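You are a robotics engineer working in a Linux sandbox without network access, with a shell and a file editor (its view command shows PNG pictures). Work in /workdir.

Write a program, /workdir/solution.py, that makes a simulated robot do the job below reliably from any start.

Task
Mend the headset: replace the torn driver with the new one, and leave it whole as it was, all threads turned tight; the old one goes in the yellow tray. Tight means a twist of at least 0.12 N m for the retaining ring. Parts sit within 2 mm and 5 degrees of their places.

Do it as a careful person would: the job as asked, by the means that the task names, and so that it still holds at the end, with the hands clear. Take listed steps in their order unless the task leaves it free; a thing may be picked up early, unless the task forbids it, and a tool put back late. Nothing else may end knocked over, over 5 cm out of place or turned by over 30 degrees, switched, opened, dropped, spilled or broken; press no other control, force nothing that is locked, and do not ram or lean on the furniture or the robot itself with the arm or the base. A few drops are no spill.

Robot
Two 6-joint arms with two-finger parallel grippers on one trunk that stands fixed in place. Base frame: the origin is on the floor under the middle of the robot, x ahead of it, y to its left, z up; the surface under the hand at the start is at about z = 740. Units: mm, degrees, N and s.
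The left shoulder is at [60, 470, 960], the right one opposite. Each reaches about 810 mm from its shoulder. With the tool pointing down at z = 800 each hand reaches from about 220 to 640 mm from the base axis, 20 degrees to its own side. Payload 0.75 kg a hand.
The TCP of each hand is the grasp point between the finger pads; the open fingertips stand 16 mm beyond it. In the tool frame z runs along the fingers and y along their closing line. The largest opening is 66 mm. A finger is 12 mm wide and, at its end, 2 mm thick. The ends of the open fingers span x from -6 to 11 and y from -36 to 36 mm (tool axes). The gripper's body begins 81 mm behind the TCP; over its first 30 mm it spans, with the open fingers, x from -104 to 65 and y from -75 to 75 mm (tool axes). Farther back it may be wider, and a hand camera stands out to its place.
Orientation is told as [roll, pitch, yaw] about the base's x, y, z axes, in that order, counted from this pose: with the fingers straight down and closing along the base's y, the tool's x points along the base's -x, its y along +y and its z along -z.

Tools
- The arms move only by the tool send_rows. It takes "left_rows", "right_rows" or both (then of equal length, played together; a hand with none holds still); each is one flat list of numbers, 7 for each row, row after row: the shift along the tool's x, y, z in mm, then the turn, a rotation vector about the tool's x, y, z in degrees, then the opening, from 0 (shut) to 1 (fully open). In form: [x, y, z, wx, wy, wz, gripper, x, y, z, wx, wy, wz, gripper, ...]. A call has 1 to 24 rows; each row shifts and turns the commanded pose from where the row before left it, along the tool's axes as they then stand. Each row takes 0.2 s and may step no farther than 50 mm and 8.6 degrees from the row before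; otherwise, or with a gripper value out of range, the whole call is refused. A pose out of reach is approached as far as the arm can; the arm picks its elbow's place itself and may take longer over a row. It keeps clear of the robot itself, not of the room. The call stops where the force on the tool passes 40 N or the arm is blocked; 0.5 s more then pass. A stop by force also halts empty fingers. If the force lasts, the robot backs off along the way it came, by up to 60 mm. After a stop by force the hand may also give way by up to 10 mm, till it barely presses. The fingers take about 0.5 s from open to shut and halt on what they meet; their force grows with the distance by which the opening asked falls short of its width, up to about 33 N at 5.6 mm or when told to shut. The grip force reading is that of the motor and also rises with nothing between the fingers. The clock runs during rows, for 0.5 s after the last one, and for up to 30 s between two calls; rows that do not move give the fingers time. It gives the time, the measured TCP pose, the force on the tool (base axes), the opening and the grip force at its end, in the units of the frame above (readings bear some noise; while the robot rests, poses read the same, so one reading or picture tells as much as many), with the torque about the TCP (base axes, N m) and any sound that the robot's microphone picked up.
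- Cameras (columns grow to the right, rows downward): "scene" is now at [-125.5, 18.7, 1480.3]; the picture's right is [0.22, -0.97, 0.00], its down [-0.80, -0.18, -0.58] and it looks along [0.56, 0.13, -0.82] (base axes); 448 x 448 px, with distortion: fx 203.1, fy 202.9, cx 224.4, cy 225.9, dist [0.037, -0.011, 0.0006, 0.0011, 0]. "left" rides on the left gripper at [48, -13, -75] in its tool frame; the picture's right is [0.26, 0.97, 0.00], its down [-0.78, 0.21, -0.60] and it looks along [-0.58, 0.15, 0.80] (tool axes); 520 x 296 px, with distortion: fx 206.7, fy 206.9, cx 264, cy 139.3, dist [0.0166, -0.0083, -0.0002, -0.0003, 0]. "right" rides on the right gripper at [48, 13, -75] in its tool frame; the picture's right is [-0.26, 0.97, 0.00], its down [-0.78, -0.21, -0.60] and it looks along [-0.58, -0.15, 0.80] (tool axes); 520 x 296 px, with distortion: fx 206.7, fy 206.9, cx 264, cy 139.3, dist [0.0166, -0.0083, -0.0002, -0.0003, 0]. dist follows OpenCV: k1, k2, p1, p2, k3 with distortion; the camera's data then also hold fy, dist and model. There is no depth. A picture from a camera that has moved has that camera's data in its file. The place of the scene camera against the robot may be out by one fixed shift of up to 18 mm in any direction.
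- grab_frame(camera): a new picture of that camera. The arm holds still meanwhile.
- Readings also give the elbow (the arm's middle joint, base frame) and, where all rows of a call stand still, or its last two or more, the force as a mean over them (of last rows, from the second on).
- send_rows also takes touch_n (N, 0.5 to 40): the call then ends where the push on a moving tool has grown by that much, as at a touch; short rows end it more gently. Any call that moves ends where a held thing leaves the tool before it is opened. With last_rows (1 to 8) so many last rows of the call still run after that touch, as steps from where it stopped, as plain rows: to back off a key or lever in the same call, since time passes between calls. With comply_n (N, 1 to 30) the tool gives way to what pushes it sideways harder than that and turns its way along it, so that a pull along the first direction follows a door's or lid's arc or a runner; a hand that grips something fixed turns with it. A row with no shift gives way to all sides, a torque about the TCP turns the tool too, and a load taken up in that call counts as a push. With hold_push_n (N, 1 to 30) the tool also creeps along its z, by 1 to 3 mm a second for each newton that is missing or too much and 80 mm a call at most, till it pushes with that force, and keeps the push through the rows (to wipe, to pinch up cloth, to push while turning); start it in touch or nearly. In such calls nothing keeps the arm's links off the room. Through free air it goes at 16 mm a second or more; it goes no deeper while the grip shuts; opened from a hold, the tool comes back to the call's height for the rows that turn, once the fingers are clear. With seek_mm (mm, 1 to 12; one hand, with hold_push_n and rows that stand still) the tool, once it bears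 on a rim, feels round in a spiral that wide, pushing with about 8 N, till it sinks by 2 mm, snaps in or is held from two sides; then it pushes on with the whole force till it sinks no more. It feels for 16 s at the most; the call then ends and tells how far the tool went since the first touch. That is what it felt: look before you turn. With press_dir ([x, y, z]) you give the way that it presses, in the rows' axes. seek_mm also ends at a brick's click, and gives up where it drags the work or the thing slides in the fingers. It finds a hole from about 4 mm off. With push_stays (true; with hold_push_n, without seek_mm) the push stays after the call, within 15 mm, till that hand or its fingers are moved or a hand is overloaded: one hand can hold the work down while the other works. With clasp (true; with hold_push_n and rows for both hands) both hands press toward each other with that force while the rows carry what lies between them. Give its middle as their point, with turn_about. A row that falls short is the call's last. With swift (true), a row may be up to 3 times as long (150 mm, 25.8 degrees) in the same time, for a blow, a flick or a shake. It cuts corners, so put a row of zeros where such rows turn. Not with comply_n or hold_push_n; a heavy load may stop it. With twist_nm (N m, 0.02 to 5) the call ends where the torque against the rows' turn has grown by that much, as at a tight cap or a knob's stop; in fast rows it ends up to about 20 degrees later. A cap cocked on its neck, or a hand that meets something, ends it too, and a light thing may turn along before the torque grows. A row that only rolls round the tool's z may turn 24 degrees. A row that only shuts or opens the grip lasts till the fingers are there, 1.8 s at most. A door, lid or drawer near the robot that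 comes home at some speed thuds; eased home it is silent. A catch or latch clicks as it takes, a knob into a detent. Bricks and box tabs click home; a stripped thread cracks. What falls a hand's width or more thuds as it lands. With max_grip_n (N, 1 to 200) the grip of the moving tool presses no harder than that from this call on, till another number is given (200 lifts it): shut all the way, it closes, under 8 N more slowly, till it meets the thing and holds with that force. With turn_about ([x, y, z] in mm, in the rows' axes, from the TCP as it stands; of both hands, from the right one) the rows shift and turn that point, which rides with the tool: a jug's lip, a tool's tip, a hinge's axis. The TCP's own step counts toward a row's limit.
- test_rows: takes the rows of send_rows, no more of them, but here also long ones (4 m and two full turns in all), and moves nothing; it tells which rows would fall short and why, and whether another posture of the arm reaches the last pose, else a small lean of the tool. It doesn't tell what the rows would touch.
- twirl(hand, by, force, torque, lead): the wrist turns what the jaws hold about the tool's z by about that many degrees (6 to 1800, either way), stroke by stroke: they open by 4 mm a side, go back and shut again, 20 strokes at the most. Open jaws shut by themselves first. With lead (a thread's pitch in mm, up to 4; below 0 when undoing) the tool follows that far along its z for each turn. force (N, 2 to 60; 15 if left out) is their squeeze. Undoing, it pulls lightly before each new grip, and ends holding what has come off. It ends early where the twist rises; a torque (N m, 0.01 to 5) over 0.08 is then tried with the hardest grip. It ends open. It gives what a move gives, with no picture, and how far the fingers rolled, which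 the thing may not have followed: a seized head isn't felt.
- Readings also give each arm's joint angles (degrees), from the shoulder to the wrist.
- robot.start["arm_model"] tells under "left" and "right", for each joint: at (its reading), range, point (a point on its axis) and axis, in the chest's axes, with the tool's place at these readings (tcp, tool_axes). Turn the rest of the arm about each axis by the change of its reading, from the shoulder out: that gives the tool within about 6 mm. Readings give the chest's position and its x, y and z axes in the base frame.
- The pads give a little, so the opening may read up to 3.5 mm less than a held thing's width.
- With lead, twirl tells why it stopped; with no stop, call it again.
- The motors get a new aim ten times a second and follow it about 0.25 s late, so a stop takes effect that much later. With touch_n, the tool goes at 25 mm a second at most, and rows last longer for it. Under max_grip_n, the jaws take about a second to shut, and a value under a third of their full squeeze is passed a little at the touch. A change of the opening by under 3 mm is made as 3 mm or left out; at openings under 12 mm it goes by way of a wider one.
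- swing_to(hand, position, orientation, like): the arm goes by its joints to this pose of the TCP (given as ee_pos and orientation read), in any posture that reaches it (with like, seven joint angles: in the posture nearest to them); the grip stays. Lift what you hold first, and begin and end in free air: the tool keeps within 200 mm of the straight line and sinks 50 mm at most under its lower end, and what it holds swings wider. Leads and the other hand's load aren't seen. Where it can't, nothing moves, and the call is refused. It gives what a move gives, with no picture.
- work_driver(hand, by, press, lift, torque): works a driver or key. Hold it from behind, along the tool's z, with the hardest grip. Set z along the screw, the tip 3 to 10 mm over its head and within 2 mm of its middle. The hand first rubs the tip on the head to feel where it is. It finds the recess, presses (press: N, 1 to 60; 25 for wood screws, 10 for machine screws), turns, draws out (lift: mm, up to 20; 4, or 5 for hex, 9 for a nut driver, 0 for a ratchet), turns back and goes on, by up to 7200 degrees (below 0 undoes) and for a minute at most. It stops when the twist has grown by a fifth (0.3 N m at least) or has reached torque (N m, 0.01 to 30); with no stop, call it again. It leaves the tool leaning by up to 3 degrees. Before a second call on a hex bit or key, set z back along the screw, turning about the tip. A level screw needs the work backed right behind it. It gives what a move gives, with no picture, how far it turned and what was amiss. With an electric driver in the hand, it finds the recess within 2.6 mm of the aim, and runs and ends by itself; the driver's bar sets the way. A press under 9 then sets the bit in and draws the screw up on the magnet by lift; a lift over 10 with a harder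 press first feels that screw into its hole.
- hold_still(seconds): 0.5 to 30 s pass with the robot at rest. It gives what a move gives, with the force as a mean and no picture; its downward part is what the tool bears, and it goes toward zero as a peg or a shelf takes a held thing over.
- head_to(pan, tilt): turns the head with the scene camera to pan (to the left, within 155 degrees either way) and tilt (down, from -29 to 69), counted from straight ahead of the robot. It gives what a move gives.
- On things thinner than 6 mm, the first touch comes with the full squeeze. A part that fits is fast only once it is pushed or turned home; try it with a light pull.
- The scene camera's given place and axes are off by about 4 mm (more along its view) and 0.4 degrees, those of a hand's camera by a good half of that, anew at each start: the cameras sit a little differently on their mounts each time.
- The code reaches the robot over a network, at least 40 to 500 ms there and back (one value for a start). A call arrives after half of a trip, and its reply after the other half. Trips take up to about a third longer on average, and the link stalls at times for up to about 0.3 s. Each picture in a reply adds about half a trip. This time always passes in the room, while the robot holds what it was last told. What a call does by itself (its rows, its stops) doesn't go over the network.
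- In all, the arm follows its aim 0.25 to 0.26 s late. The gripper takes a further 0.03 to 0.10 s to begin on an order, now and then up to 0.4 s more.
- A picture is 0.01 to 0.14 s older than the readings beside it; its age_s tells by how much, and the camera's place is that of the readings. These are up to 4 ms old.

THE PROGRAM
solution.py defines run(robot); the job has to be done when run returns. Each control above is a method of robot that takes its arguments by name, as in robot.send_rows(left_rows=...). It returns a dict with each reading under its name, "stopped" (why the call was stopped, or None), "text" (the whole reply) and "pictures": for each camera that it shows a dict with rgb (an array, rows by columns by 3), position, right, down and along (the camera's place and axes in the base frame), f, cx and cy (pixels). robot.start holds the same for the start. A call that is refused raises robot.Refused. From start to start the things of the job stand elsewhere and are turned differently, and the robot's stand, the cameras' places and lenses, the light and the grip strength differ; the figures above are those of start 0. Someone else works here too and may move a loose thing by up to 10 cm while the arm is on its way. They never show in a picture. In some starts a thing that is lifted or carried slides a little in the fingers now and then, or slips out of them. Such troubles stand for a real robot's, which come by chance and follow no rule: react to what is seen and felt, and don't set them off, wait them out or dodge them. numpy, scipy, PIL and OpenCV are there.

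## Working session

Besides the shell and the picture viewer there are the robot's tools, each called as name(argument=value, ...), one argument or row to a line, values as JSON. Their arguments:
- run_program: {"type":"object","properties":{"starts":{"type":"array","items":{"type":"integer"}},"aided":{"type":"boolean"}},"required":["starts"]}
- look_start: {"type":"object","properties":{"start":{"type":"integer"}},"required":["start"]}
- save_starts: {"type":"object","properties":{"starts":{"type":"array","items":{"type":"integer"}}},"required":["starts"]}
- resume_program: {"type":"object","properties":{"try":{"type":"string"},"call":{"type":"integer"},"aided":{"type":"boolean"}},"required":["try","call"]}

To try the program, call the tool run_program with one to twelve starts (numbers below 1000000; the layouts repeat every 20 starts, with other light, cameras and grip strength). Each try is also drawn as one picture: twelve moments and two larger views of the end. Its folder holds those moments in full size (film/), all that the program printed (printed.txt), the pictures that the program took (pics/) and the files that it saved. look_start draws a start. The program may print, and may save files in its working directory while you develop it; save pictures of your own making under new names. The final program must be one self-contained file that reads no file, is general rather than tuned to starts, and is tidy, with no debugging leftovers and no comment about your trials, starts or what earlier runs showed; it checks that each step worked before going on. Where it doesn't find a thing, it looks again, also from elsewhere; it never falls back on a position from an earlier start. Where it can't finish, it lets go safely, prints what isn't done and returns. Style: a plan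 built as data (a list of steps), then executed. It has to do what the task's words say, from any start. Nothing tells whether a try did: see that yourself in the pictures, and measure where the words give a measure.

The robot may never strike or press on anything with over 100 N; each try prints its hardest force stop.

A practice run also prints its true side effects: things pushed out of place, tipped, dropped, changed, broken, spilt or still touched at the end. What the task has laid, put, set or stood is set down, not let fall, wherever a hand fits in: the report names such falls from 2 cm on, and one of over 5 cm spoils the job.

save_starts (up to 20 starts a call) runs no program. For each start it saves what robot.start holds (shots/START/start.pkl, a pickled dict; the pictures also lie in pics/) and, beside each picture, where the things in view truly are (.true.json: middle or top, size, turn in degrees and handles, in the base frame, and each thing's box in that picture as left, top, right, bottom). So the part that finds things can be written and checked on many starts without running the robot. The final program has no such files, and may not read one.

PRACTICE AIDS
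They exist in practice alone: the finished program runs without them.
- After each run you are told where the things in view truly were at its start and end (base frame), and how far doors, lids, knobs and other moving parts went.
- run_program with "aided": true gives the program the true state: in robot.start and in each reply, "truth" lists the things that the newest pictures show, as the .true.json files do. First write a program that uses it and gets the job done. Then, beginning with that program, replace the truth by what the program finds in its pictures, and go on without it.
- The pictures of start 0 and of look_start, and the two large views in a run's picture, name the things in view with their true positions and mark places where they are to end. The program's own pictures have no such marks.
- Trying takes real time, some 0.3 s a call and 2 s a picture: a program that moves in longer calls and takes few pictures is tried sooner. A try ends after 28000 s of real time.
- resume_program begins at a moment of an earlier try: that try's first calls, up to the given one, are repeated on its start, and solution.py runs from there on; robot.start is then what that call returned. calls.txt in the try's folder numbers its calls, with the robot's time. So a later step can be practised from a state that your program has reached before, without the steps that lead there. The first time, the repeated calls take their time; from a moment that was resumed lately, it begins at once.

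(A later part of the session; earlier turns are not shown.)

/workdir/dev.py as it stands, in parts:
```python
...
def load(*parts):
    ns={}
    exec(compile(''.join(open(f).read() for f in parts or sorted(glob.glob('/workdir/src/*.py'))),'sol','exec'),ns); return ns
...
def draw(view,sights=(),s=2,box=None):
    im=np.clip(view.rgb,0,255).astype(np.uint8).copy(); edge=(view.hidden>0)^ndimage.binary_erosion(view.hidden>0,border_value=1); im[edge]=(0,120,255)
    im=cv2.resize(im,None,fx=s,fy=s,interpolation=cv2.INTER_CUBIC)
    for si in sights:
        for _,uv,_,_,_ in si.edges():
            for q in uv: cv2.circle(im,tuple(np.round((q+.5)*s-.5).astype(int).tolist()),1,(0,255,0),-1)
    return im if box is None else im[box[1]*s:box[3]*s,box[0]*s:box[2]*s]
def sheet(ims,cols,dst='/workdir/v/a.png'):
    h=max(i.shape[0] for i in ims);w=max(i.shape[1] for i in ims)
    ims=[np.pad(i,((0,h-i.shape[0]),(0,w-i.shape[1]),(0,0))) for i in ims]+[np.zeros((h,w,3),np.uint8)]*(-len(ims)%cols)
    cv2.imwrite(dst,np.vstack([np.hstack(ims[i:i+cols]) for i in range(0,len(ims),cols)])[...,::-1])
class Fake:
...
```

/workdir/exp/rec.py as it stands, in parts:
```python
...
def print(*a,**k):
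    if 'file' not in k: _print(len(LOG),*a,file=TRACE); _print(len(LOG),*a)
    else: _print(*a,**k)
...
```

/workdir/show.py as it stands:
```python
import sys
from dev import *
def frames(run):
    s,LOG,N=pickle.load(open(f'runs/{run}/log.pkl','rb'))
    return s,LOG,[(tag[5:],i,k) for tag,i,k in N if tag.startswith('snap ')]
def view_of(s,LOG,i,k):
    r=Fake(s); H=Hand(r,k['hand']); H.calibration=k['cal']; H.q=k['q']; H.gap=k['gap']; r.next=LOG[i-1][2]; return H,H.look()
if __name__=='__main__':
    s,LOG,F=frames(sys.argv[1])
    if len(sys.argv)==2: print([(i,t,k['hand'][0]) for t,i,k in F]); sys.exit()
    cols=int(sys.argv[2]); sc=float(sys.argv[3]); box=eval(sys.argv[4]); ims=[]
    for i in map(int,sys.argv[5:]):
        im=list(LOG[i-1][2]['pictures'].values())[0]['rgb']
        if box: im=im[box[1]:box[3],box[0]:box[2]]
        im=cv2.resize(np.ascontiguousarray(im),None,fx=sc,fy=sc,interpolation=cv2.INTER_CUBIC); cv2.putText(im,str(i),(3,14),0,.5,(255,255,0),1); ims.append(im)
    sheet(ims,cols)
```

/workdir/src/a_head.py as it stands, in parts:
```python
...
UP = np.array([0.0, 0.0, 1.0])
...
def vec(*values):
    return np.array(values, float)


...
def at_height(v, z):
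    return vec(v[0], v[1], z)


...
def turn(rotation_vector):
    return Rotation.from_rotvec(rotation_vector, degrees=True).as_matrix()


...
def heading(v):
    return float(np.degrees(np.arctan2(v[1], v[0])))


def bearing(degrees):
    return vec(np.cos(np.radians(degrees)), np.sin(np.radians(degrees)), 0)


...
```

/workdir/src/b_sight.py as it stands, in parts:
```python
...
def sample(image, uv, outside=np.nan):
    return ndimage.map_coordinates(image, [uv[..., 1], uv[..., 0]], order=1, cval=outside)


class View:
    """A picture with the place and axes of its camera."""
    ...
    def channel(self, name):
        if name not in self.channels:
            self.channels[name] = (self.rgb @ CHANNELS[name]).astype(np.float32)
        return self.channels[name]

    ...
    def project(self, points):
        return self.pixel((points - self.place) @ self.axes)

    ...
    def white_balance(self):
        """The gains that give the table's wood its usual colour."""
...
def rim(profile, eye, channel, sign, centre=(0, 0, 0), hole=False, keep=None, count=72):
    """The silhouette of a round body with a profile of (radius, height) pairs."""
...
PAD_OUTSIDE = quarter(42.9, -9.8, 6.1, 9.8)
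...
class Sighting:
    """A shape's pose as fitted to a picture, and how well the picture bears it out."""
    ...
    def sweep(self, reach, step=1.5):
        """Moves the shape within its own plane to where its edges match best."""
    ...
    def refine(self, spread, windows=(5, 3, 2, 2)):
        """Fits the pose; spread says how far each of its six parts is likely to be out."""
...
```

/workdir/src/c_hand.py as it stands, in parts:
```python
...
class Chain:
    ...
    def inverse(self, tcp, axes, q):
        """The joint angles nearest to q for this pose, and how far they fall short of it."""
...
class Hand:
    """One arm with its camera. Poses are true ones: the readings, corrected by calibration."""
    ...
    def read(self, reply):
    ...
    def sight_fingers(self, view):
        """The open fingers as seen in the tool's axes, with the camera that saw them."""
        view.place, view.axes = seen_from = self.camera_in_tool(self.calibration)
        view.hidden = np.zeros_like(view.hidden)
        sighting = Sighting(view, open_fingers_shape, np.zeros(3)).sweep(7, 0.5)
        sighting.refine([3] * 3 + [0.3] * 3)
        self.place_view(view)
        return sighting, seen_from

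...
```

```bash
cd /workdir && python3 - <<'E'
import pickle
s,LOG,N=pickle.load(open('runs/010_start3/log.pkl','rb'))
prev=None
for i,(n,k,o) in enumerate(LOG):
    if 'left_finger_gap' in o:
        g=o['left_finger_gap']
        if prev is None or abs(g-prev)>0.3 : 
            if g<25: print(i+1,n,g,o['left_grip_force'],o['left_ee_pos'],{a:b for a,b in k.items() if 'rows' not in a})
        prev=g
print([(t,i) for t,i,k in N if t.startswith('snap')][-14:])
E
```

```text
38 send_rows 19.2 32.7 [354.6, 146.1, 797.3] {}
39 send_rows 18.9 33.4 [353.9, 146.5, 807.6] {}
224 send_rows 12.9 32.5 [310.0, 407.2, 769.5] {}
225 send_rows 11.1 33.1 [310.8, 405.5, 821.0] {}
226 send_rows 14.1 34.1 [349.3, 145.0, 819.2] {}
227 send_rows 18.5 33.4 [355.5, 140.7, 815.4] {}
228 send_rows 18.9 33.2 [352.9, 148.9, 811.9] {}
[('snap in', 175), ('snap ring over cup', 193), ('snap ring on', 196), ('snap tight', 207), ('snap tight', 217), ('snap ring done', 220), ('snap pad over cup', 233), ('snap pad on', 236), ('snap pad on', 238), ('snap pad on', 240), ('snap pad on', 242), ('snap pad on', 244), ('snap done', 248), ('snap done', 249)]
```

```bash
cd /workdir && cat > t15.py <<'E'
from dev import *
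import sys
s,LOG,N=pickle.load(open(f'runs/{sys.argv[1]}/log.pkl','rb'))
a,b=int(sys.argv[2]),int(sys.argv[3])
H=Hand(Fake(s),'left')
aim=H.aim
for i,(n,k,o) in enumerate(LOG):
    if n=='send_rows' and 'left_rows' in k:
        tcp,axes=aim
        for row in np.reshape(k['left_rows'],(-1,7)): tcp,axes=tcp+axes@row[:3],axes@turn(row[3:6])
        aim=tcp,axes
    if 'left_ee_pos' in o:
        q0=H.q; H.read(o)
        if o['stopped']: aim=H.reading
        qa0=getattr(H,'qa',H.q); H.qa=H.chain.inverse(*aim,H.q)[0]
        if a<=i+1<=b: print(i+1,'daim',H.qa-qa0,'dq',H.q-q0,'lag',H.qa-H.q,'p',H.reading[0])
E
python3 t15.py 011_start3 188 224
```

```text
188 daim [ 0.   -2.53 -0.69 -0.    2.89  0.  ] dq [-0.04 -2.54 -0.38 -0.1   2.49 -0.12] lag [ 0.11 -1.11 -0.42 -1.34  0.44  0.8 ] p [425.7 269.6 808.1]
189 daim [ 22.71   9.2  -13.33  -0.03   5.06 -58.22] dq [ 22.63   7.67 -13.46  -0.94   5.59 -56.95] lag [ 0.19  0.42 -0.29 -0.42 -0.09 -0.47] p [353.7 107.7 804.8]
190 daim [-0.    0.87  0.    0.29 -0.91 -0.  ] dq [-0.01  0.98 -0.2   0.39 -0.65 -0.56] lag [ 0.2   0.3  -0.09 -0.52 -0.35  0.08] p [353.5 106.4 797.7]
191 daim [-0.71 -0.    0.    0.47  0.61 -0.  ] dq [-0.09  0.07 -0.14  0.01  0.2   0.11] lag [-0.43  0.23  0.05 -0.07  0.06 -0.03] p [354.  106.8 797.7]
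192 daim [-0.   -0.    0.    0.17  0.17 -0.  ] dq [-0.25  0.01  0.03  0.65  0.4  -0.1 ] lag [-0.18  0.22  0.02 -0.55 -0.17  0.07] p [353.1 108.  797.6]
193 daim [ 0.58 -0.    0.    0.   -0.51 -0.  ] dq [ 0.04  0.06 -0.12 -0.03 -0.23  0.06] lag [ 0.36  0.16  0.14 -0.52 -0.45  0.01] p [353.8 106.8 797.6]
194 daim [-0.   -0.    0.    0.11 -0.   -0.  ] dq [ 0.02  0.02 -0.05 -0.    0.02  0.02] lag [ 0.34  0.14  0.18 -0.41 -0.47 -0.01] p [353.8 106.6 797.6]
195 daim [-0.   -0.    0.    0.07  0.54 -0.  ] dq [ 0.   -0.02  0.01  0.09  0.07 -0.05] lag [ 0.34  0.15  0.17 -0.43 -0.    0.04] p [353.4 106.6 797.7]
196 daim [-0.   -0.    0.    0.   -0.   -0.16] dq [ 0.01  0.02 -0.02  0.   -0.    0.01] lag [ 0.33  0.13  0.19 -0.43  0.   -0.13] p [353.4 106.5 797.6]
197 daim [-0.   -0.    0.    0.   -0.   -0.16] dq [0. 0. 0. 0. 0. 0.] lag [ 0.33  0.13  0.19 -0.43  0.   -0.29] p [353.4 106.5 797.6]
199 daim [-0.92  0.6   0.    0.48 -1.04 -0.  ] dq [-0.32  0.57 -0.01  0.38 -0.59 -0.16] lag [-0.27  0.16  0.2  -0.32 -0.45 -0.13] p [355.  107.1 793. ]
200 daim [ 0.   -0.    0.    0.29 -0.09  0.  ] dq [-0.03  0.08 -0.04  0.   -0.05  0.07] lag [-0.25  0.08  0.24 -0.03 -0.49 -0.19] p [355.3 107.1 792.5]
201 daim [ 0.   -1.46  0.    0.35 -0.   -0.  ] dq [-0.03 -0.06 -0.02  0.77 -0.05 -0.35] lag [-0.22 -1.33  0.25 -0.44 -0.44  0.15] p [354.2 105.4 793.2]
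202 daim [ 0.   -0.    0.   -0.52  0.47  0.  ] dq [-0.05 -0.25  0.03 -0.13 -0.11 -0.07] lag [-0.17 -1.08  0.23 -0.83  0.14  0.22] p [355.4 105.2 795.1]
203 daim [-0.   -0.    0.91  0.   -0.94 -0.  ] dq [ 0.01  0.01  0.31 -0.43 -0.5   0.12] lag [-0.18 -1.09  0.83 -0.4  -0.3   0.1 ] p [356.1 106.3 793.6]
204 daim [ 0.68 -0.    0.   -0.    0.57  0.  ] dq [ 0.1  -0.15  0.55  0.05 -0.12 -0.05] lag [ 0.4  -0.94  0.28 -0.45  0.38  0.15] p [353.6 107.8 792.5]
205 daim [-0.   -0.   -0.84  0.08 -0.   -0.  ] dq [ 0.02 -0.02 -0.39  0.15  0.4  -0.03] lag [ 0.38 -0.92 -0.16 -0.52 -0.02  0.18] p [353.9 106.4 794.4]
206 daim [ 0.    1.18  0.   -0.36 -0.58  0.  ] dq [ 0.11  0.02 -0.11 -0.44 -0.87  0.03] lag [ 0.27  0.25 -0.05 -0.44  0.27  0.15] p [356.6 104.  794.6]
208 daim [0.   0.11 0.   0.13 0.72 0.  ] dq [-0.01  0.11  0.06  0.23  0.39 -0.13] lag [ 0.28  0.24 -0.1  -0.54  0.59  0.28] p [354.8 105.1 793.5]
209 daim [ 0.   -0.    0.   -0.27  0.29  0.  ] dq [ 0.03  0.01 -0.01 -0.23  0.37  0.07] lag [ 0.25  0.23 -0.1  -0.59  0.51  0.21] p [354.2 106.3 793.4]
211 daim [-0.    0.36  0.    0.   -0.88 -0.  ] dq [-0.01  0.39 -0.11  0.04  0.01 -0.05] lag [ 0.26  0.2   0.02 -0.63 -0.38  0.26] p [353.9 106.6 790.7]
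212 daim [-0.27  0.24  1.03  0.1  -0.66  0.04] dq [ 0.    0.21  0.1  -0.1  -0.65 -0.07] lag [-0.02  0.22  0.94 -0.42 -0.38  0.37] p [354.8 106.1 788.5]
213 daim [ 0.   -2.13  0.    0.    1.36 -0.  ] dq [-0.02 -0.67  0.12 -0.01  0.83  0.03] lag [-0.   -1.23  0.82 -0.42  0.14  0.33] p [353.7 107.4 793.5]
214 daim [-0.   -0.    0.    0.08 -0.57 -0.  ] dq [ 0.01 -0.06 -0.05  0.24 -0.11 -0.02] lag [-0.01 -1.17  0.88 -0.57 -0.32  0.35] p [353.8 106.2 794.3]
215 daim [-0.    1.49  0.   -0.3  -0.18 -0.  ] dq [ 0.    0.05  0.39 -0.16 -0.57  0.06] lag [-0.01  0.27  0.48 -0.71  0.07  0.29] p [353.7 107.1 792.2]
216 daim [-0.   -0.   -0.86  0.   -0.   -0.  ] dq [-0.02  0.16 -0.49 -0.29  0.28 -0.04] lag [ 0.01  0.11  0.11 -0.42 -0.21  0.33] p [355.5 106.4 792.9]
217 daim [ 0.   -0.    0.    0.28  0.68  0.  ] dq [-0.02  0.03 -0.07  0.09  0.11 -0.06] lag [ 0.02  0.08  0.18 -0.23  0.35  0.39] p [355.4 106.3 793. ]
218 daim [ 0.   -0.    0.    0.24  0.15  0.  ] dq [ 0.03 -0.02  0.09  0.46  0.1   0.07] lag [-0.01  0.11  0.09 -0.45  0.41  0.32] p [353.7 105.9 792.9]
219 daim [-0.   -0.    0.   -0.46 -0.   -0.  ] dq [-0.01  0.07 -0.15 -0.3   0.67 -0.03] lag [ 0.01  0.03  0.24 -0.61 -0.27  0.34] p [353.3 107.7 792.9]
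220 daim [-0.   -0.    0.    0.3  -0.45 -0.  ] dq [ 0.01 -0.08  0.16 -0.04 -0.65  0.02] lag [-0.01  0.11  0.07 -0.26 -0.07  0.32] p [354.3 106.7 792.8]
222 daim [ 0.    0.46  0.    0.09 -0.3  -0.  ] dq [ 0.01  0.17 -0.04  0.08 -0.35  0.05] lag [-0.01  0.41  0.12 -0.25 -0.02  0.28] p [354.8 105.8 791.6]
223 daim [ 0.1   0.29  1.05 -0.43 -0.73  0.26] dq [-0.01  0.28  0.44 -0.05 -0.79 -0.03] lag [ 0.09  0.42  0.73 -0.63  0.04  0.57] p [354.4 106.8 787.4]
224 daim [-0.  0. -0.  0.  0. -0.] dq [ 0.02  0.26  0.04 -0.01  0.33  0.02] lag [ 0.07  0.16  0.68 -0.62 -0.29  0.54] p [352.8 108.4 785.1]
```

```bash
cd /workdir && cat > sv.py <<'E'
# sv.py RUN cols scale box idx... : looks with their sightings drawn
from dev import *
from show import frames,view_of
import sys
s,LOG,F=frames(sys.argv[1]); N=pickle.load(open(f'runs/{sys.argv[1]}/log.pkl','rb'))[2]
ims=[]
for i in map(int,sys.argv[5:]):
    k=[k for t,j,k in F if j==i][0]; H,v=view_of(s,LOG,i,k)
    last={k['shape']:k for t,j,k in N if t=='sight' and k['index']==i and k['shape']!='open_fingers_shape'}
    S=[Sighting(v,globals()[n],k['centre'],k['axes']) for n,k in last.items()]
    im=draw(v,S,int(sys.argv[3]),eval(sys.argv[4])).copy(); cv2.putText(im,str(i),(3,14),0,.5,(255,255,0),1); ims.append(im)
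sheet(ims,int(sys.argv[2]))
E
python3 sv.py 011_start3 2 2 "(110,0,420,240)" 45 293 174 198
```

```text
(no output)
```

View /workdir/v/a.png

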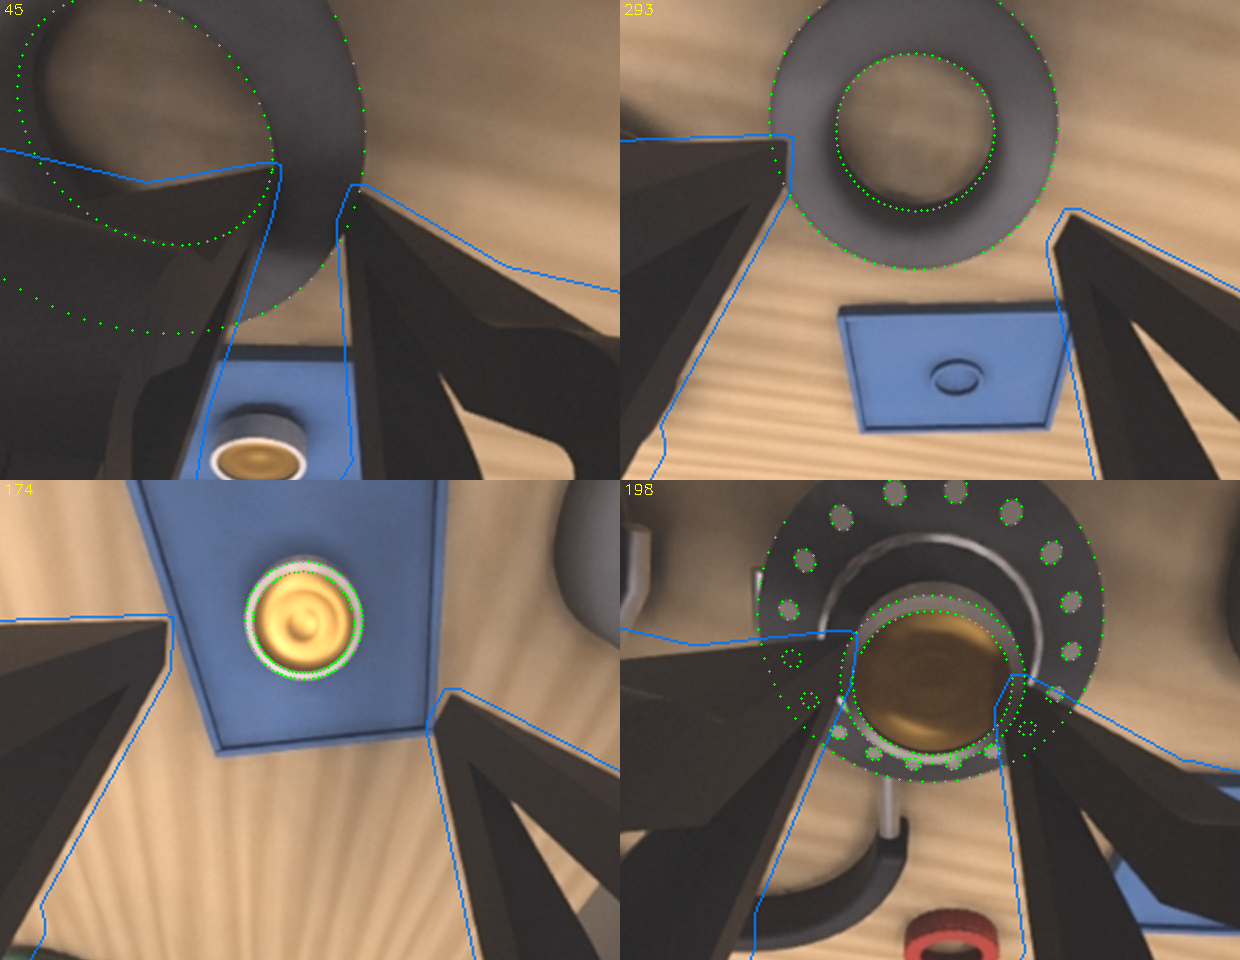

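```bash
cd /workdir && cat > t16.py <<'E'
from dev import *
from show import frames,view_of
s,LOG,F=frames('011_start3'); N=pickle.load(open(f'runs/011_start3/log.pkl','rb'))[2]
out=np.vstack([PAD_OUTSIDE, PAD_OUTSIDE * [1, -1] - [0, 26]])
def outer(eye): return [rim(out, eye, "warm", 1)]
for i,z in (45,775.8),(293,766),(312,766),(334,766),(347,766),(52,766),(290,766):
    k=[k for t,j,k in F if j==i][0]; H,v=view_of(s,LOG,i,k)
    c=[k for t,j,k in N if t=='sight' and k['index']==i and k['shape']=='pad_shape']
    c=c[-1]['centre'] if c else vec(303,230,766)
    S=Sighting(v,outer,at_height(c,z)).sweep(5,1).refine([5,5,.1,.1,.1,.1],(8,5,3,2,2))
    print(i,S.matched,round(S.share,2),S.centre,'eye',v.place-S.centre)
    # radial edge of hole on plane z=-13, per bearing rel. to the eye
    eye=v.place-S.centre
    for ch in 'warm','light':
      row=[]
      for a in range(0,360,30):
        d=bearing(heading(eye)+a); r=np.arange(10,45,.1)
        P=S.centre+r[:,None]*d-13*UP; uv=v.project(P)
        val=sample(v.channel(ch),uv); hid=sample(v.hidden,uv,1)
        g=-ndimage.gaussian_filter1d(np.nan_to_num(val),5,order=1)*(hid<.01); j=g.argmax()
        row.append('%4.1f(%2.0f)'%(r[j],g[j]*10) if hid[j]<.01 and g[j]>0.1 else '    -   ')
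      print('  ',ch,' '.join(row))
E
python3 t16.py
```

```text
45 21 1.0 [305.13 230.   775.79] eye [-39.27  29.05  79.3 ]
   warm 28.1( 8) 28.3(10) 27.7(11) 22.8( 6) 18.0( 5) 14.4( 4)     -        -        -        -    41.4( 2) 28.8(10)
   light 42.5(56) 29.1(53) 27.7(47) 35.6(65) 17.6( 6) 14.5( 5)     -        -        -        -    13.4( 1) 28.6(14)
293 52 1.0 [302.55 229.6  765.9 ] eye [-48.04  -6.96 134.49]
   warm 28.4(12) 28.7(13) 28.6(10) 27.0( 6) 24.9( 5) 23.4( 5) 23.3( 5) 23.8( 8) 24.9( 8) 26.9( 9) 28.9( 9) 28.8(10)
   light 42.2(67) 28.6(19) 28.4( 9) 26.6(11) 24.8(12) 23.5( 9) 19.6(13) 23.6(19) 25.0(16) 26.9(24) 28.8(19) 28.6(14)
312 50 1.0 [302.35 229.02 765.91] eye [-44.18  -6.23 135.2 ]
   warm 28.4(12) 28.9(16) 28.6(11) 26.9( 8) 25.2( 6) 23.2( 5) 23.5( 5) 23.9( 9) 25.0(10) 27.0( 8) 28.8(10) 28.8( 9)
   light 37.7(76) 41.9(78) 28.5(13) 26.9(15) 25.1(13) 23.8( 9) 23.2(13) 23.9(20) 25.0(18) 27.0(21) 28.7(20) 25.7( 9)
334 54 1.0 [306.95 228.16 765.9 ] eye [-47.81  -8.28 137.84]
   warm 28.4(13) 28.9(14) 28.9(11) 26.5( 7) 24.8( 5) 23.4( 5) 22.9( 6) 23.4( 8) 24.9( 8) 27.2( 8) 29.0( 9) 28.6(10)
   light 41.2(71) 28.7(24) 28.7(12) 26.7( 8) 24.8(13) 23.7( 9) 23.2(16) 23.6(21) 25.1(15) 26.9(18) 28.8(15) 28.6(18)
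347 54 1.0 [309.52 229.88 765.9 ] eye [-45.47  -9.87 139.23]
   warm 28.6(12) 28.7(12) 28.8(10) 27.1( 6) 24.9( 5) 23.8( 4) 23.2( 7) 23.8( 8) 25.0( 8) 27.1( 9) 29.1( 9) 28.6( 9)
   light 39.6(67) 28.6(15) 28.6(12) 26.8(11) 25.1(12) 23.7( 8) 23.3(12) 24.0(20) 25.2(16) 27.0(21) 28.7(14) 28.6(13)
52 72 1.0 [300.85 230.18 765.96] eye [-94.75 -16.36 268.33]
   warm 27.7(10) 27.7( 8) 28.6( 7) 27.9( 6) 26.7( 5) 24.9( 5) 24.2( 6) 24.1( 5) 26.0( 6) 27.0( 5) 28.0( 6) 27.7( 7)
   light 27.4(10) 27.5( 8) 28.2( 6) 27.8(10) 25.6(14) 24.4(13) 23.8(14) 24.5(17) 25.7(16) 27.4(13) 28.4( 5) 44.0( 5)
290 23 0.77 [303.94 230.57 766.01] eye [  11.47 -127.34  128.77]
   warm 22.7(14) 23.8(15) 26.8(16) 24.8( 8) 20.5( 8) 18.2( 9) 17.1( 9) 18.8( 9) 11.2(34)     -        -    14.8(35)
   light 22.6( 9) 23.7(10) 26.5( 8) 24.9(23) 20.5(17) 18.3(16) 32.7(45) 23.5(41) 11.2(86)     -        -    14.8(88)
```

```bash
cd /workdir && python3 - <<'E'
from dev import *
from show import frames,view_of
s,LOG,F=frames('011_start3'); N=pickle.load(open(f'runs/011_start3/log.pkl','rb'))[2]
out=np.vstack([PAD_OUTSIDE, PAD_OUTSIDE * [1, -1] - [0, 26]])
def shape(eye): return [rim(out, eye, "warm", 1), rim([(28.8,-7),(28.8,-24.5)],eye,"warm",-1,hole=True)]
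k=[k for t,j,k in F if j==45][0]; H,v=view_of(s,LOG,45,k)
v.rgb=255*(np.clip(v.rgb,0,255)/255)**.6
a=draw(v,[Sighting(v,shape,vec(305.13,230,775.8))],2)
s,LOG,N=pickle.load(open('runs/010_start3/log.pkl','rb'))
b=list(LOG[232][2]['pictures'].values())[0]['rgb']; b=cv2.resize((255*(b/255)**.6).astype(np.uint8),None,fx=2,fy=2,interpolation=cv2.INTER_CUBIC)
sheet([a,b],1)
E
```

```text
(no output)
```

View /workdir/v/a.png

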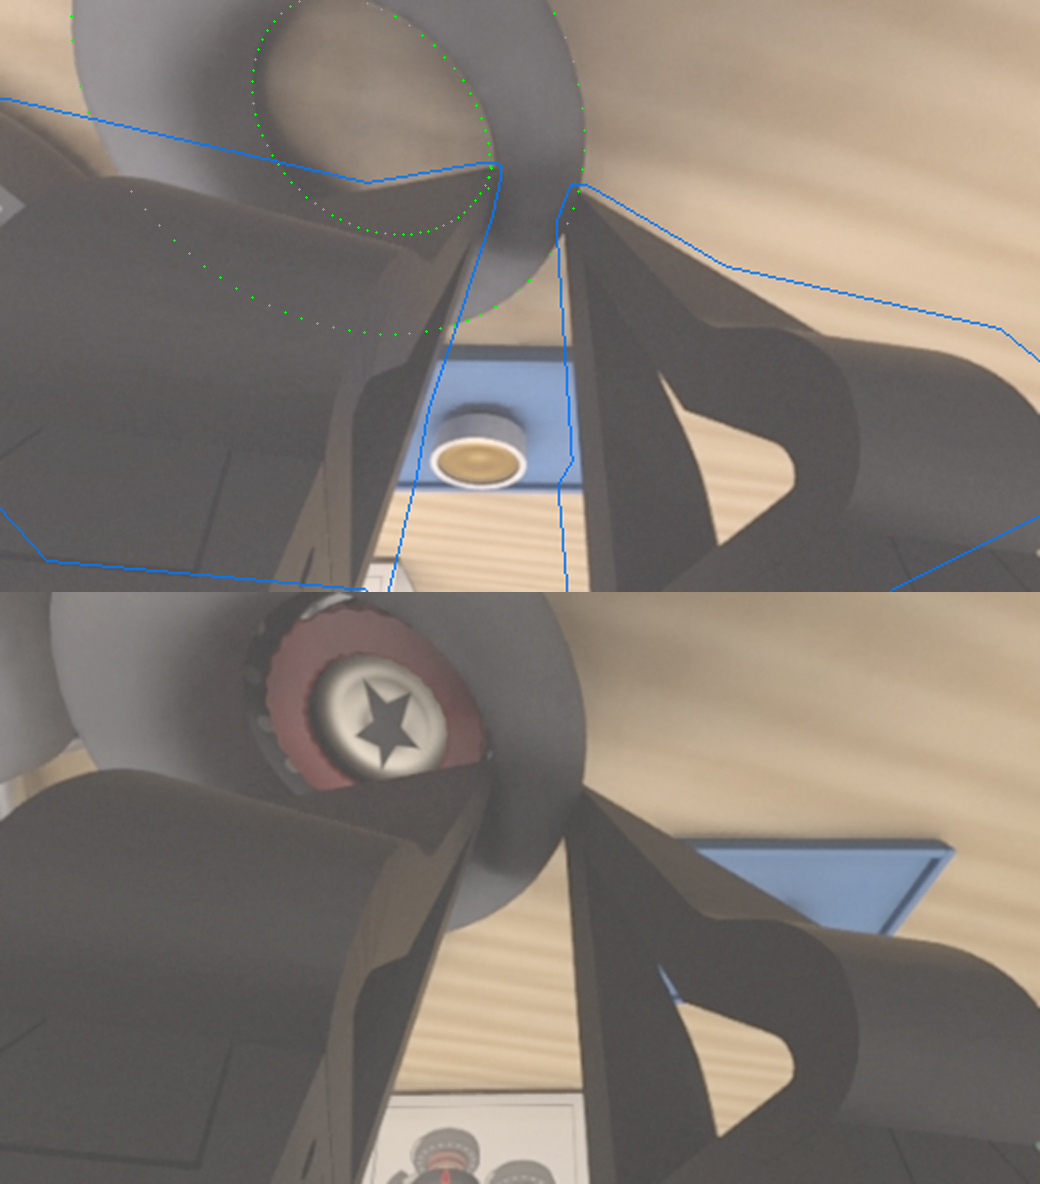

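```bash
cd /workdir && cat > solution.py <<'E'
import numpy as np
def run(robot):
    def show(tag,o):
        ex=[l[:120] for l in o['text'].split('\n') if l.startswith(('heard','stopped'))]
        print(tag,'yaw',o['left_orientation'][2],'J6',o['left_joint angles'][-1],'Tz',o['left_torque'][2],'z',o['left_ee_pos'][2],'gap',o['left_finger_gap'],ex)
        return ex
    o=robot.send_rows(left_rows=[0,0,0.05,0,0,6,0]*10); show(60,o)
    a=60
    for i in range(45):
        d=4 if i<22 else 6
        o=robot.send_rows(left_rows=[0,0,0.01,0,0,d/2,0]*2); a+=d
        if any('crack' in e for e in show(a,o)): break
        if o['left_joint angles'][-1]<-150 or o['left_joint angles'][-1]>150: break
E
sed -n 282,287p runs/011_start3/calls.txt | cut -c1-150
```

```text
282 324.4 s send_rows
283 325.2 s send_rows
284 326.7 s send_rows
285 335.8 s send_rows
286 336.8 s send_rows
287 338.5 s send_rows
```

resume_program(
  try="011_start3",
  call=284,
  aided=true,
)

```text
start 3: the program ran to its end; ended at 377 s after 46 calls; force stops 0; side effects: hp pad right is still touched; picture: runs/012_start3/film.png
truly, at the start (base frame, mm): studio headset middle [413.0, 36.0, 753.0], turned -94.0 degrees; new driver middle [424.0, 265.0, 754.0], turned -78.0 degrees; good driver middle [342.0, -21.0, 767.0], turned -94.0 degrees; retaining ring middle [350.0, 102.0, 771.0], turned -94.0 degrees; ear pad middle [350.0, 102.0, 777.0], turned -94.0 degrees; retaining ring middle [342.0, -21.0, 771.0], turned -94.0 degrees; ear pad middle [342.0, -21.0, 777.0], turned -94.0 degrees; torn driver middle [350.0, 102.0, 767.0], turned -94.0 degrees; scrap top [392.0, -200.0, 744.0], turned -97.0 degrees; yellow tray middle [392.0, -200.0, 754.0], turned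 -97.0 degrees; blue spares tray middle [424.0, 265.0, 745.0], turned -78.0 degrees; headset leaflet middle [734.0, 50.0, 873.0], turned -77.0 degrees
truly, at the end (base frame, mm): studio headset middle [407.0, 11.0, 753.0], turned -115.0 degrees; new driver middle [372.0, 96.0, 767.0], turned -179.0 degrees; good driver middle [320.0, -17.0, 767.0], turned -115.0 degrees; retaining ring middle [372.0, 96.0, 771.0], turned 85.0 degrees; ear pad middle [293.0, 221.0, 753.0], turned -94.0 degrees; retaining ring middle [320.0, -17.0, 771.0], turned -115.0 degrees; ear pad middle [320.0, -17.0, 777.0], turned -113.0 degrees; torn driver middle [387.0, -201.0, 752.0], turned -99.0 degrees; scrap top [392.0, -200.0, 744.0], turned -97.0 degrees; blue spares tray middle [420.0, 266.0, 745.0], turned -78.0 degrees; yellow tray middle [392.0, -200.0, 754.0], turned -97.0 degrees; headset leaflet middle [734.0, 50.0, 873.0], turned -77.0 degrees
60 yaw 42.8 J6 90.5 Tz 0.14 z 789.0 gap 50.3 []
64 yaw 39.0 J6 86.6 Tz 0.15 z 789.0 gap 50.3 []
68 yaw 34.8 J6 82.5 Tz 0.17 z 788.9 gap 50.3 []
72 yaw 31.0 J6 78.6 Tz 0.19 z 788.8 gap 50.3 []
76 yaw 26.8 J6 74.4 Tz 0.18 z 788.8 gap 50.3 []
80 yaw 23.3 J6 70.9 Tz 0.21 z 788.7 gap 50.3 []
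84 yaw 19.2 J6 66.9 Tz 0.26 z 788.7 gap 50.3 []
88 yaw 14.9 J6 62.6 Tz 0.27 z 788.7 gap 50.3 []
92 yaw 11.5 J6 59.0 Tz 0.37 z 788.7 gap 50.3 []
96 yaw 7.1 J6 54.7 Tz 0.3 z 788.6 gap 50.3 []
100 yaw 3.5 J6 51.1 Tz 0.41 z 788.6 gap 50.3 []
104 yaw 0.7 J6 48.1 Tz 0.94 z 789.1 gap 50.3 []
108 yaw -3.5 J6 43.9 Tz 0.82 z 789.1 gap 50.7 []
112 yaw -8.4 J6 39.2 Tz 0.51 z 788.7 gap 50.3 []
116 yaw -12.4 J6 35.2 Tz 0.62 z 788.6 gap 50.0 []
120 yaw -16.1 J6 31.3 Tz 0.74 z 788.7 gap 50.0 []
124 yaw -20.6 J6 27.0 Tz 0.4 z 788.5 gap 48.8 []
128 yaw -25.0 J6 22.6 Tz 0.44 z 788.4 gap 47.7 []
132 yaw -28.6 J6 19.1 Tz 0.5 z 788.3 gap 47.0 []
136 yaw -32.8 J6 14.7 Tz 0.3 z 788.2 gap 46.2 []
140 yaw -36.6 J6 10.8 Tz 0.49 z 788.1 gap 44.8 []
144 yaw -40.6 J6 6.7 Tz 0.48 z 788.3 gap 42.9 []
148 yaw -44.0 J6 3.3 Tz 0.59 z 788.3 gap 42.2 []
154 yaw -50.5 J6 -3.5 Tz 0.32 z 788.2 gap 38.5 []
160 yaw -56.3 J6 -9.5 Tz 0.33 z 788.3 gap 35.9 []
166 yaw -62.5 J6 -15.7 Tz 0.1 z 788.1 gap 31.4 []
172 yaw -67.4 J6 -21.0 Tz 0.43 z 788.4 gap 28.1 []
178 yaw -70.1 J6 -24.6 Tz 1.64 z 788.6 gap 27.0 []
184 yaw -75.9 J6 -31.2 Tz 1.65 z 788.4 gap 27.0 []
190 yaw -81.0 J6 -37.1 Tz 1.6 z 788.6 gap 24.1 []
196 yaw -90.3 J6 -45.7 Tz -0.07 z 788.1 gap 0.0 ['stopped in row 2 (left hand): the held thing left the tool; the commanded pose is now the measured one']
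202 yaw -95.8 J6 -51.4 Tz 0.12 z 788.0 gap 0.0 []
208 yaw -101.4 J6 -57.1 Tz 0.04 z 787.9 gap 0.0 []
214 yaw -107.5 J6 -63.3 Tz 0.08 z 788.0 gap 0.0 []
220 yaw -113.4 J6 -69.0 Tz 0.13 z 787.9 gap 0.0 []
226 yaw -119.2 J6 -75.0 Tz 0.11 z 787.8 gap 0.0 []
232 yaw -125.3 J6 -81.1 Tz 0.1 z 787.8 gap 0.0 []
238 yaw -131.4 J6 -87.1 Tz 0.11 z 787.6 gap 0.0 []
244 yaw -137.3 J6 -93.2 Tz 0.08 z 787.5 gap 0.0 []
250 yaw -143.4 J6 -99.3 Tz 0.12 z 787.9 gap 0.0 []
256 yaw -149.3 J6 -105.2 Tz 0.08 z 787.6 gap 0.0 []
262 yaw -155.9 J6 -111.9 Tz 0.02 z 787.4 gap 0.0 []
268 yaw -161.4 J6 -117.4 Tz 0.05 z 787.4 gap 0.0 []
274 yaw -167.3 J6 -123.2 Tz 0.11 z 787.4 gap 0.0 []
280 yaw -173.5 J6 -129.5 Tz 0.04 z 787.4 gap 0.0 []
286 yaw -179.6 J6 -135.6 Tz 0.06 z 787.5 gap 0.0 []
```

```bash
cd /workdir && python3 - <<'E'
from dev import *
import json
ims=[]
for n in range(20):
    s=pickle.load(open(f'shots/{n}/start.pkl','rb'))
    p=s['pictures']['scene']; v=View(p,View(p).white_balance())
    x,y=np.meshgrid(np.arange(700,180,-3.),np.arange(620,-330,-3.),indexing='ij')
    uv=v.project(np.dstack([x,y,np.full(x.shape,745.)]))
    im=np.clip(np.stack([sample(v.rgb[...,k],uv,0) for k in range(3)],-1),0,255).astype(np.uint8).copy()
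    cv2.line(im,(0,int((700-470)/3)),(400,int((700-470)/3)),(0,255,0),1); cv2.line(im,(int(620/3),0),(int(620/3),200),(0,255,0),1)
    cv2.putText(im,str(n),(3,14),0,.5,(255,255,0),1); ims.append(im)
sheet(ims,4)
E
```

```text
(no output)
```

View /workdir/v/a.png

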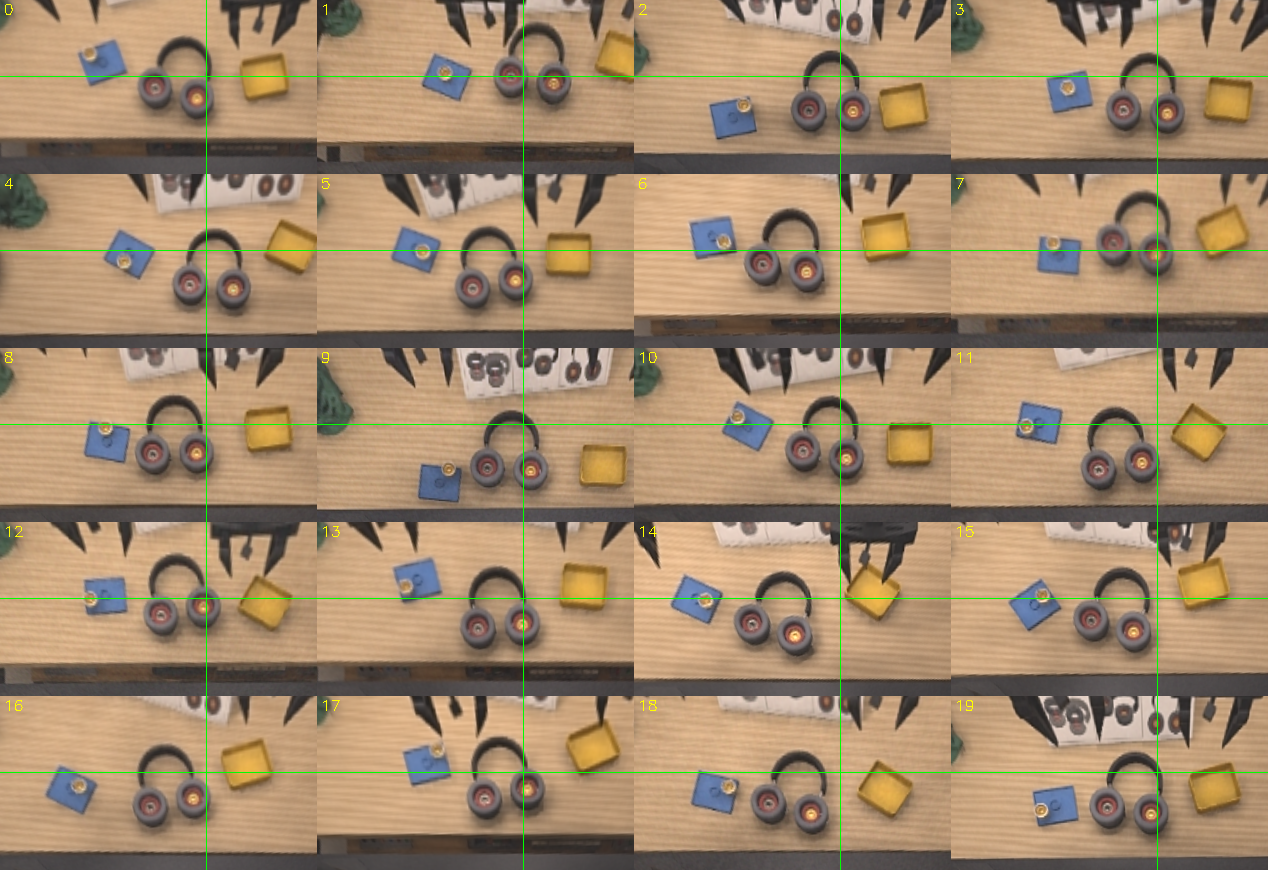

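```bash
cd /workdir && python3 - <<'E'
import pickle
s,LOG,N=pickle.load(open('runs/011_start3/log.pkl','rb'))
o=LOG[39][2]; print({k:v for k,v in o.items() if k not in('truth','pictures')})
import json,glob
for n in range(20):
    T=json.load(open(glob.glob(f'shots/{n}/pics/*scene.true.json')[0]))
    T=T if isinstance(T,list) else T.get('things',T)
    d=[t for t in T if t['name']=='new driver'][0]; b=[t for t in T if 'blue' in t['name']][0]
    print(n,d['centre'],d.get('tilt'),b['centre'],end=' | ')
print([ (t['name'],t.get('size')) for t in T])
E
```

```text
{'stopped': None, 'text': "t: 53.0\nleft_ee_pos: [358.6, 145.0, 811.0]\nleft_orientation: [-1.6, 3.3, 1.0]\nleft_wrist_force: [-1.5, -0.2, -4.3]\nleft_torque: [-0.08, -0.02, 0.04]\nleft_finger_gap: 18.9\nleft_grip_force: 32.7\nleft_joint angles: [45.9, 30.5, 0.0, 95.9, 4.3, 54.8, 44.3]\nleft_elbow: [202.1, 324.0, 1188.1]\nright_ee_pos: [337.6, 8.8, 794.5]\nright_orientation: [39.8, -0.6, 17.7]\nright_wrist_force: [-1.5, -2.9, 26.4]\nright_torque: [0.18, 0.16, 0.13]\nright_finger_gap: 0.0\nright_grip_force: 26.4\nright_joint angles: [48.5, 42.4, 0.0, 87.7, 55.8, 41.4, -10.2]\nright_elbow: [222.9, -285.1, 1141.0]\nleft joints allow a turn about the tool's z of: [220.0, -130.0]\nchest position: [-0.3, 0.0, 960.1]\nchest axes: [[1.0, 0.0, 0.0003], [0.0, 1.0, 0.0001], [-0.0003, -0.0001, 1.0]]\nhead pan, tilt: [7.8, 50.9]\nheard: pop", 't': 53.0, 'left_ee_pos': [358.6, 145.0, 811.0], 'left_orientation': [-1.6, 3.3, 1.0], 'left_wrist_force': [-1.5, -0.2, -4.3], 'left_torque': [-0.08, -0.02, 0.04], 'left_finger_gap': 18.9, 'left_grip_force': 32.7, 'left_joint angles': [45.9, 30.5, 0.0, 95.9, 4.3, 54.8, 44.3], 'left_elbow': [202.1, 324.0, 1188.1], 'right_ee_pos': [337.6, 8.8, 794.5], 'right_orientation': [39.8, -0.6, 17.7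], 'right_wrist_force': [-1.5, -2.9, 26.4], 'right_torque': [0.18, 0.16, 0.13], 'right_finger_gap': 0.0, 'right_grip_force': 26.4, 'right_joint angles': [48.5, 42.4, 0.0, 87.7, 55.8, 41.4, -10.2], 'right_elbow': [222.9, -285.1, 1141.0], "left joints allow a turn about the tool's z of": [220.0, -130.0], 'chest position': [-0.3, 0.0, 960.1], 'chest axes': [[1.0, 0.0, 0.0003], [0.0, 1.0, 0.0001], [-0.0003, -0.0001, 1.0]], 'head pan, tilt': [7.8, 50.9], 'heard': 'pop'}
0 [514.0, 335.0, 754.0] 0 [501.0, 303.0, 745.0] | 1 [469.0, 218.0, 754.0] 0 [469.0, 218.0, 745.0] | 2 [352.0, 286.0, 754.0] 0 [326.0, 324.0, 745.0] | 3 [424.0, 265.0, 754.0] 0 [424.0, 265.0, 745.0] | 4 [430.0, 236.0, 754.0] 0 [465.0, 226.0, 745.0] | 5 [447.0, 275.0, 754.0] 0 [465.0, 301.0, 745.0] | 6 [475.0, 327.0, 754.0] 0 [501.0, 366.0, 745.0] | 7 [471.0, 306.0, 754.0] 0 [446.0, 296.0, 745.0] | 8 [442.0, 292.0, 754.0] 0 [412.0, 294.0, 745.0] | 9 [326.0, 229.0, 754.0] 0 [294.0, 260.0, 745.0] | 10 [469.0, 289.0, 754.0] 0 [455.0, 266.0, 745.0] | 11 [449.0, 377.0, 754.0] 0 [472.0, 348.0, 745.0] | 12 [456.0, 345.0, 754.0] 0 [477.0, 306.0, 745.0] | 13 [481.0, 341.0, 754.0] 0 [512.0, 313.0, 745.0] | 14 [444.0, 393.0, 754.0] 0 [458.0, 427.0, 745.0] | 15 [445.0, 333.0, 754.0] 0 [430.0, 364.0, 745.0] | 16 [411.0, 359.0, 754.0] 0 [410.0, 390.0, 745.0] | 17 [511.0, 251.0, 754.0] 0 [484.0, 286.0, 745.0] | 18 [404.0, 320.0, 754.0] 0 [400.0, 367.0, 745.0] | 19 [350.0, 330.0, 754.0] 0 [374.0, 295.0, 745.0] | [('studio headset', [225.0, 222.0, 26.0]), ('new driver', [40.0, 40.0, 16.0]), ('good driver', [40.0, 40.0, 16.0]), ('retaining ring', [52.0, 52.0, 14.0]), ('ear pad', [98.0, 98.0, 26.0]), ('retaining ring', [52.0, 52.0, 14.0]), ('ear pad', [98.0, 98.0, 26.0]), ('torn driver', [40.0, 40.0, 16.0]), ('scrap', [124.0, 104.0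]), ('yellow tray', [130.0, 110.0, 28.0]), ('blue spares tray', [120.0, 100.0, 11.0]), ('headset leaflet', [420.0, 193.0, 265.0])]
```

```bash
cd /workdir && python3 show.py 011_start3 4 2.5 "(200,10,320,150)" 105 125 135 156 54 228 290 230
```

```text
(no output)
```

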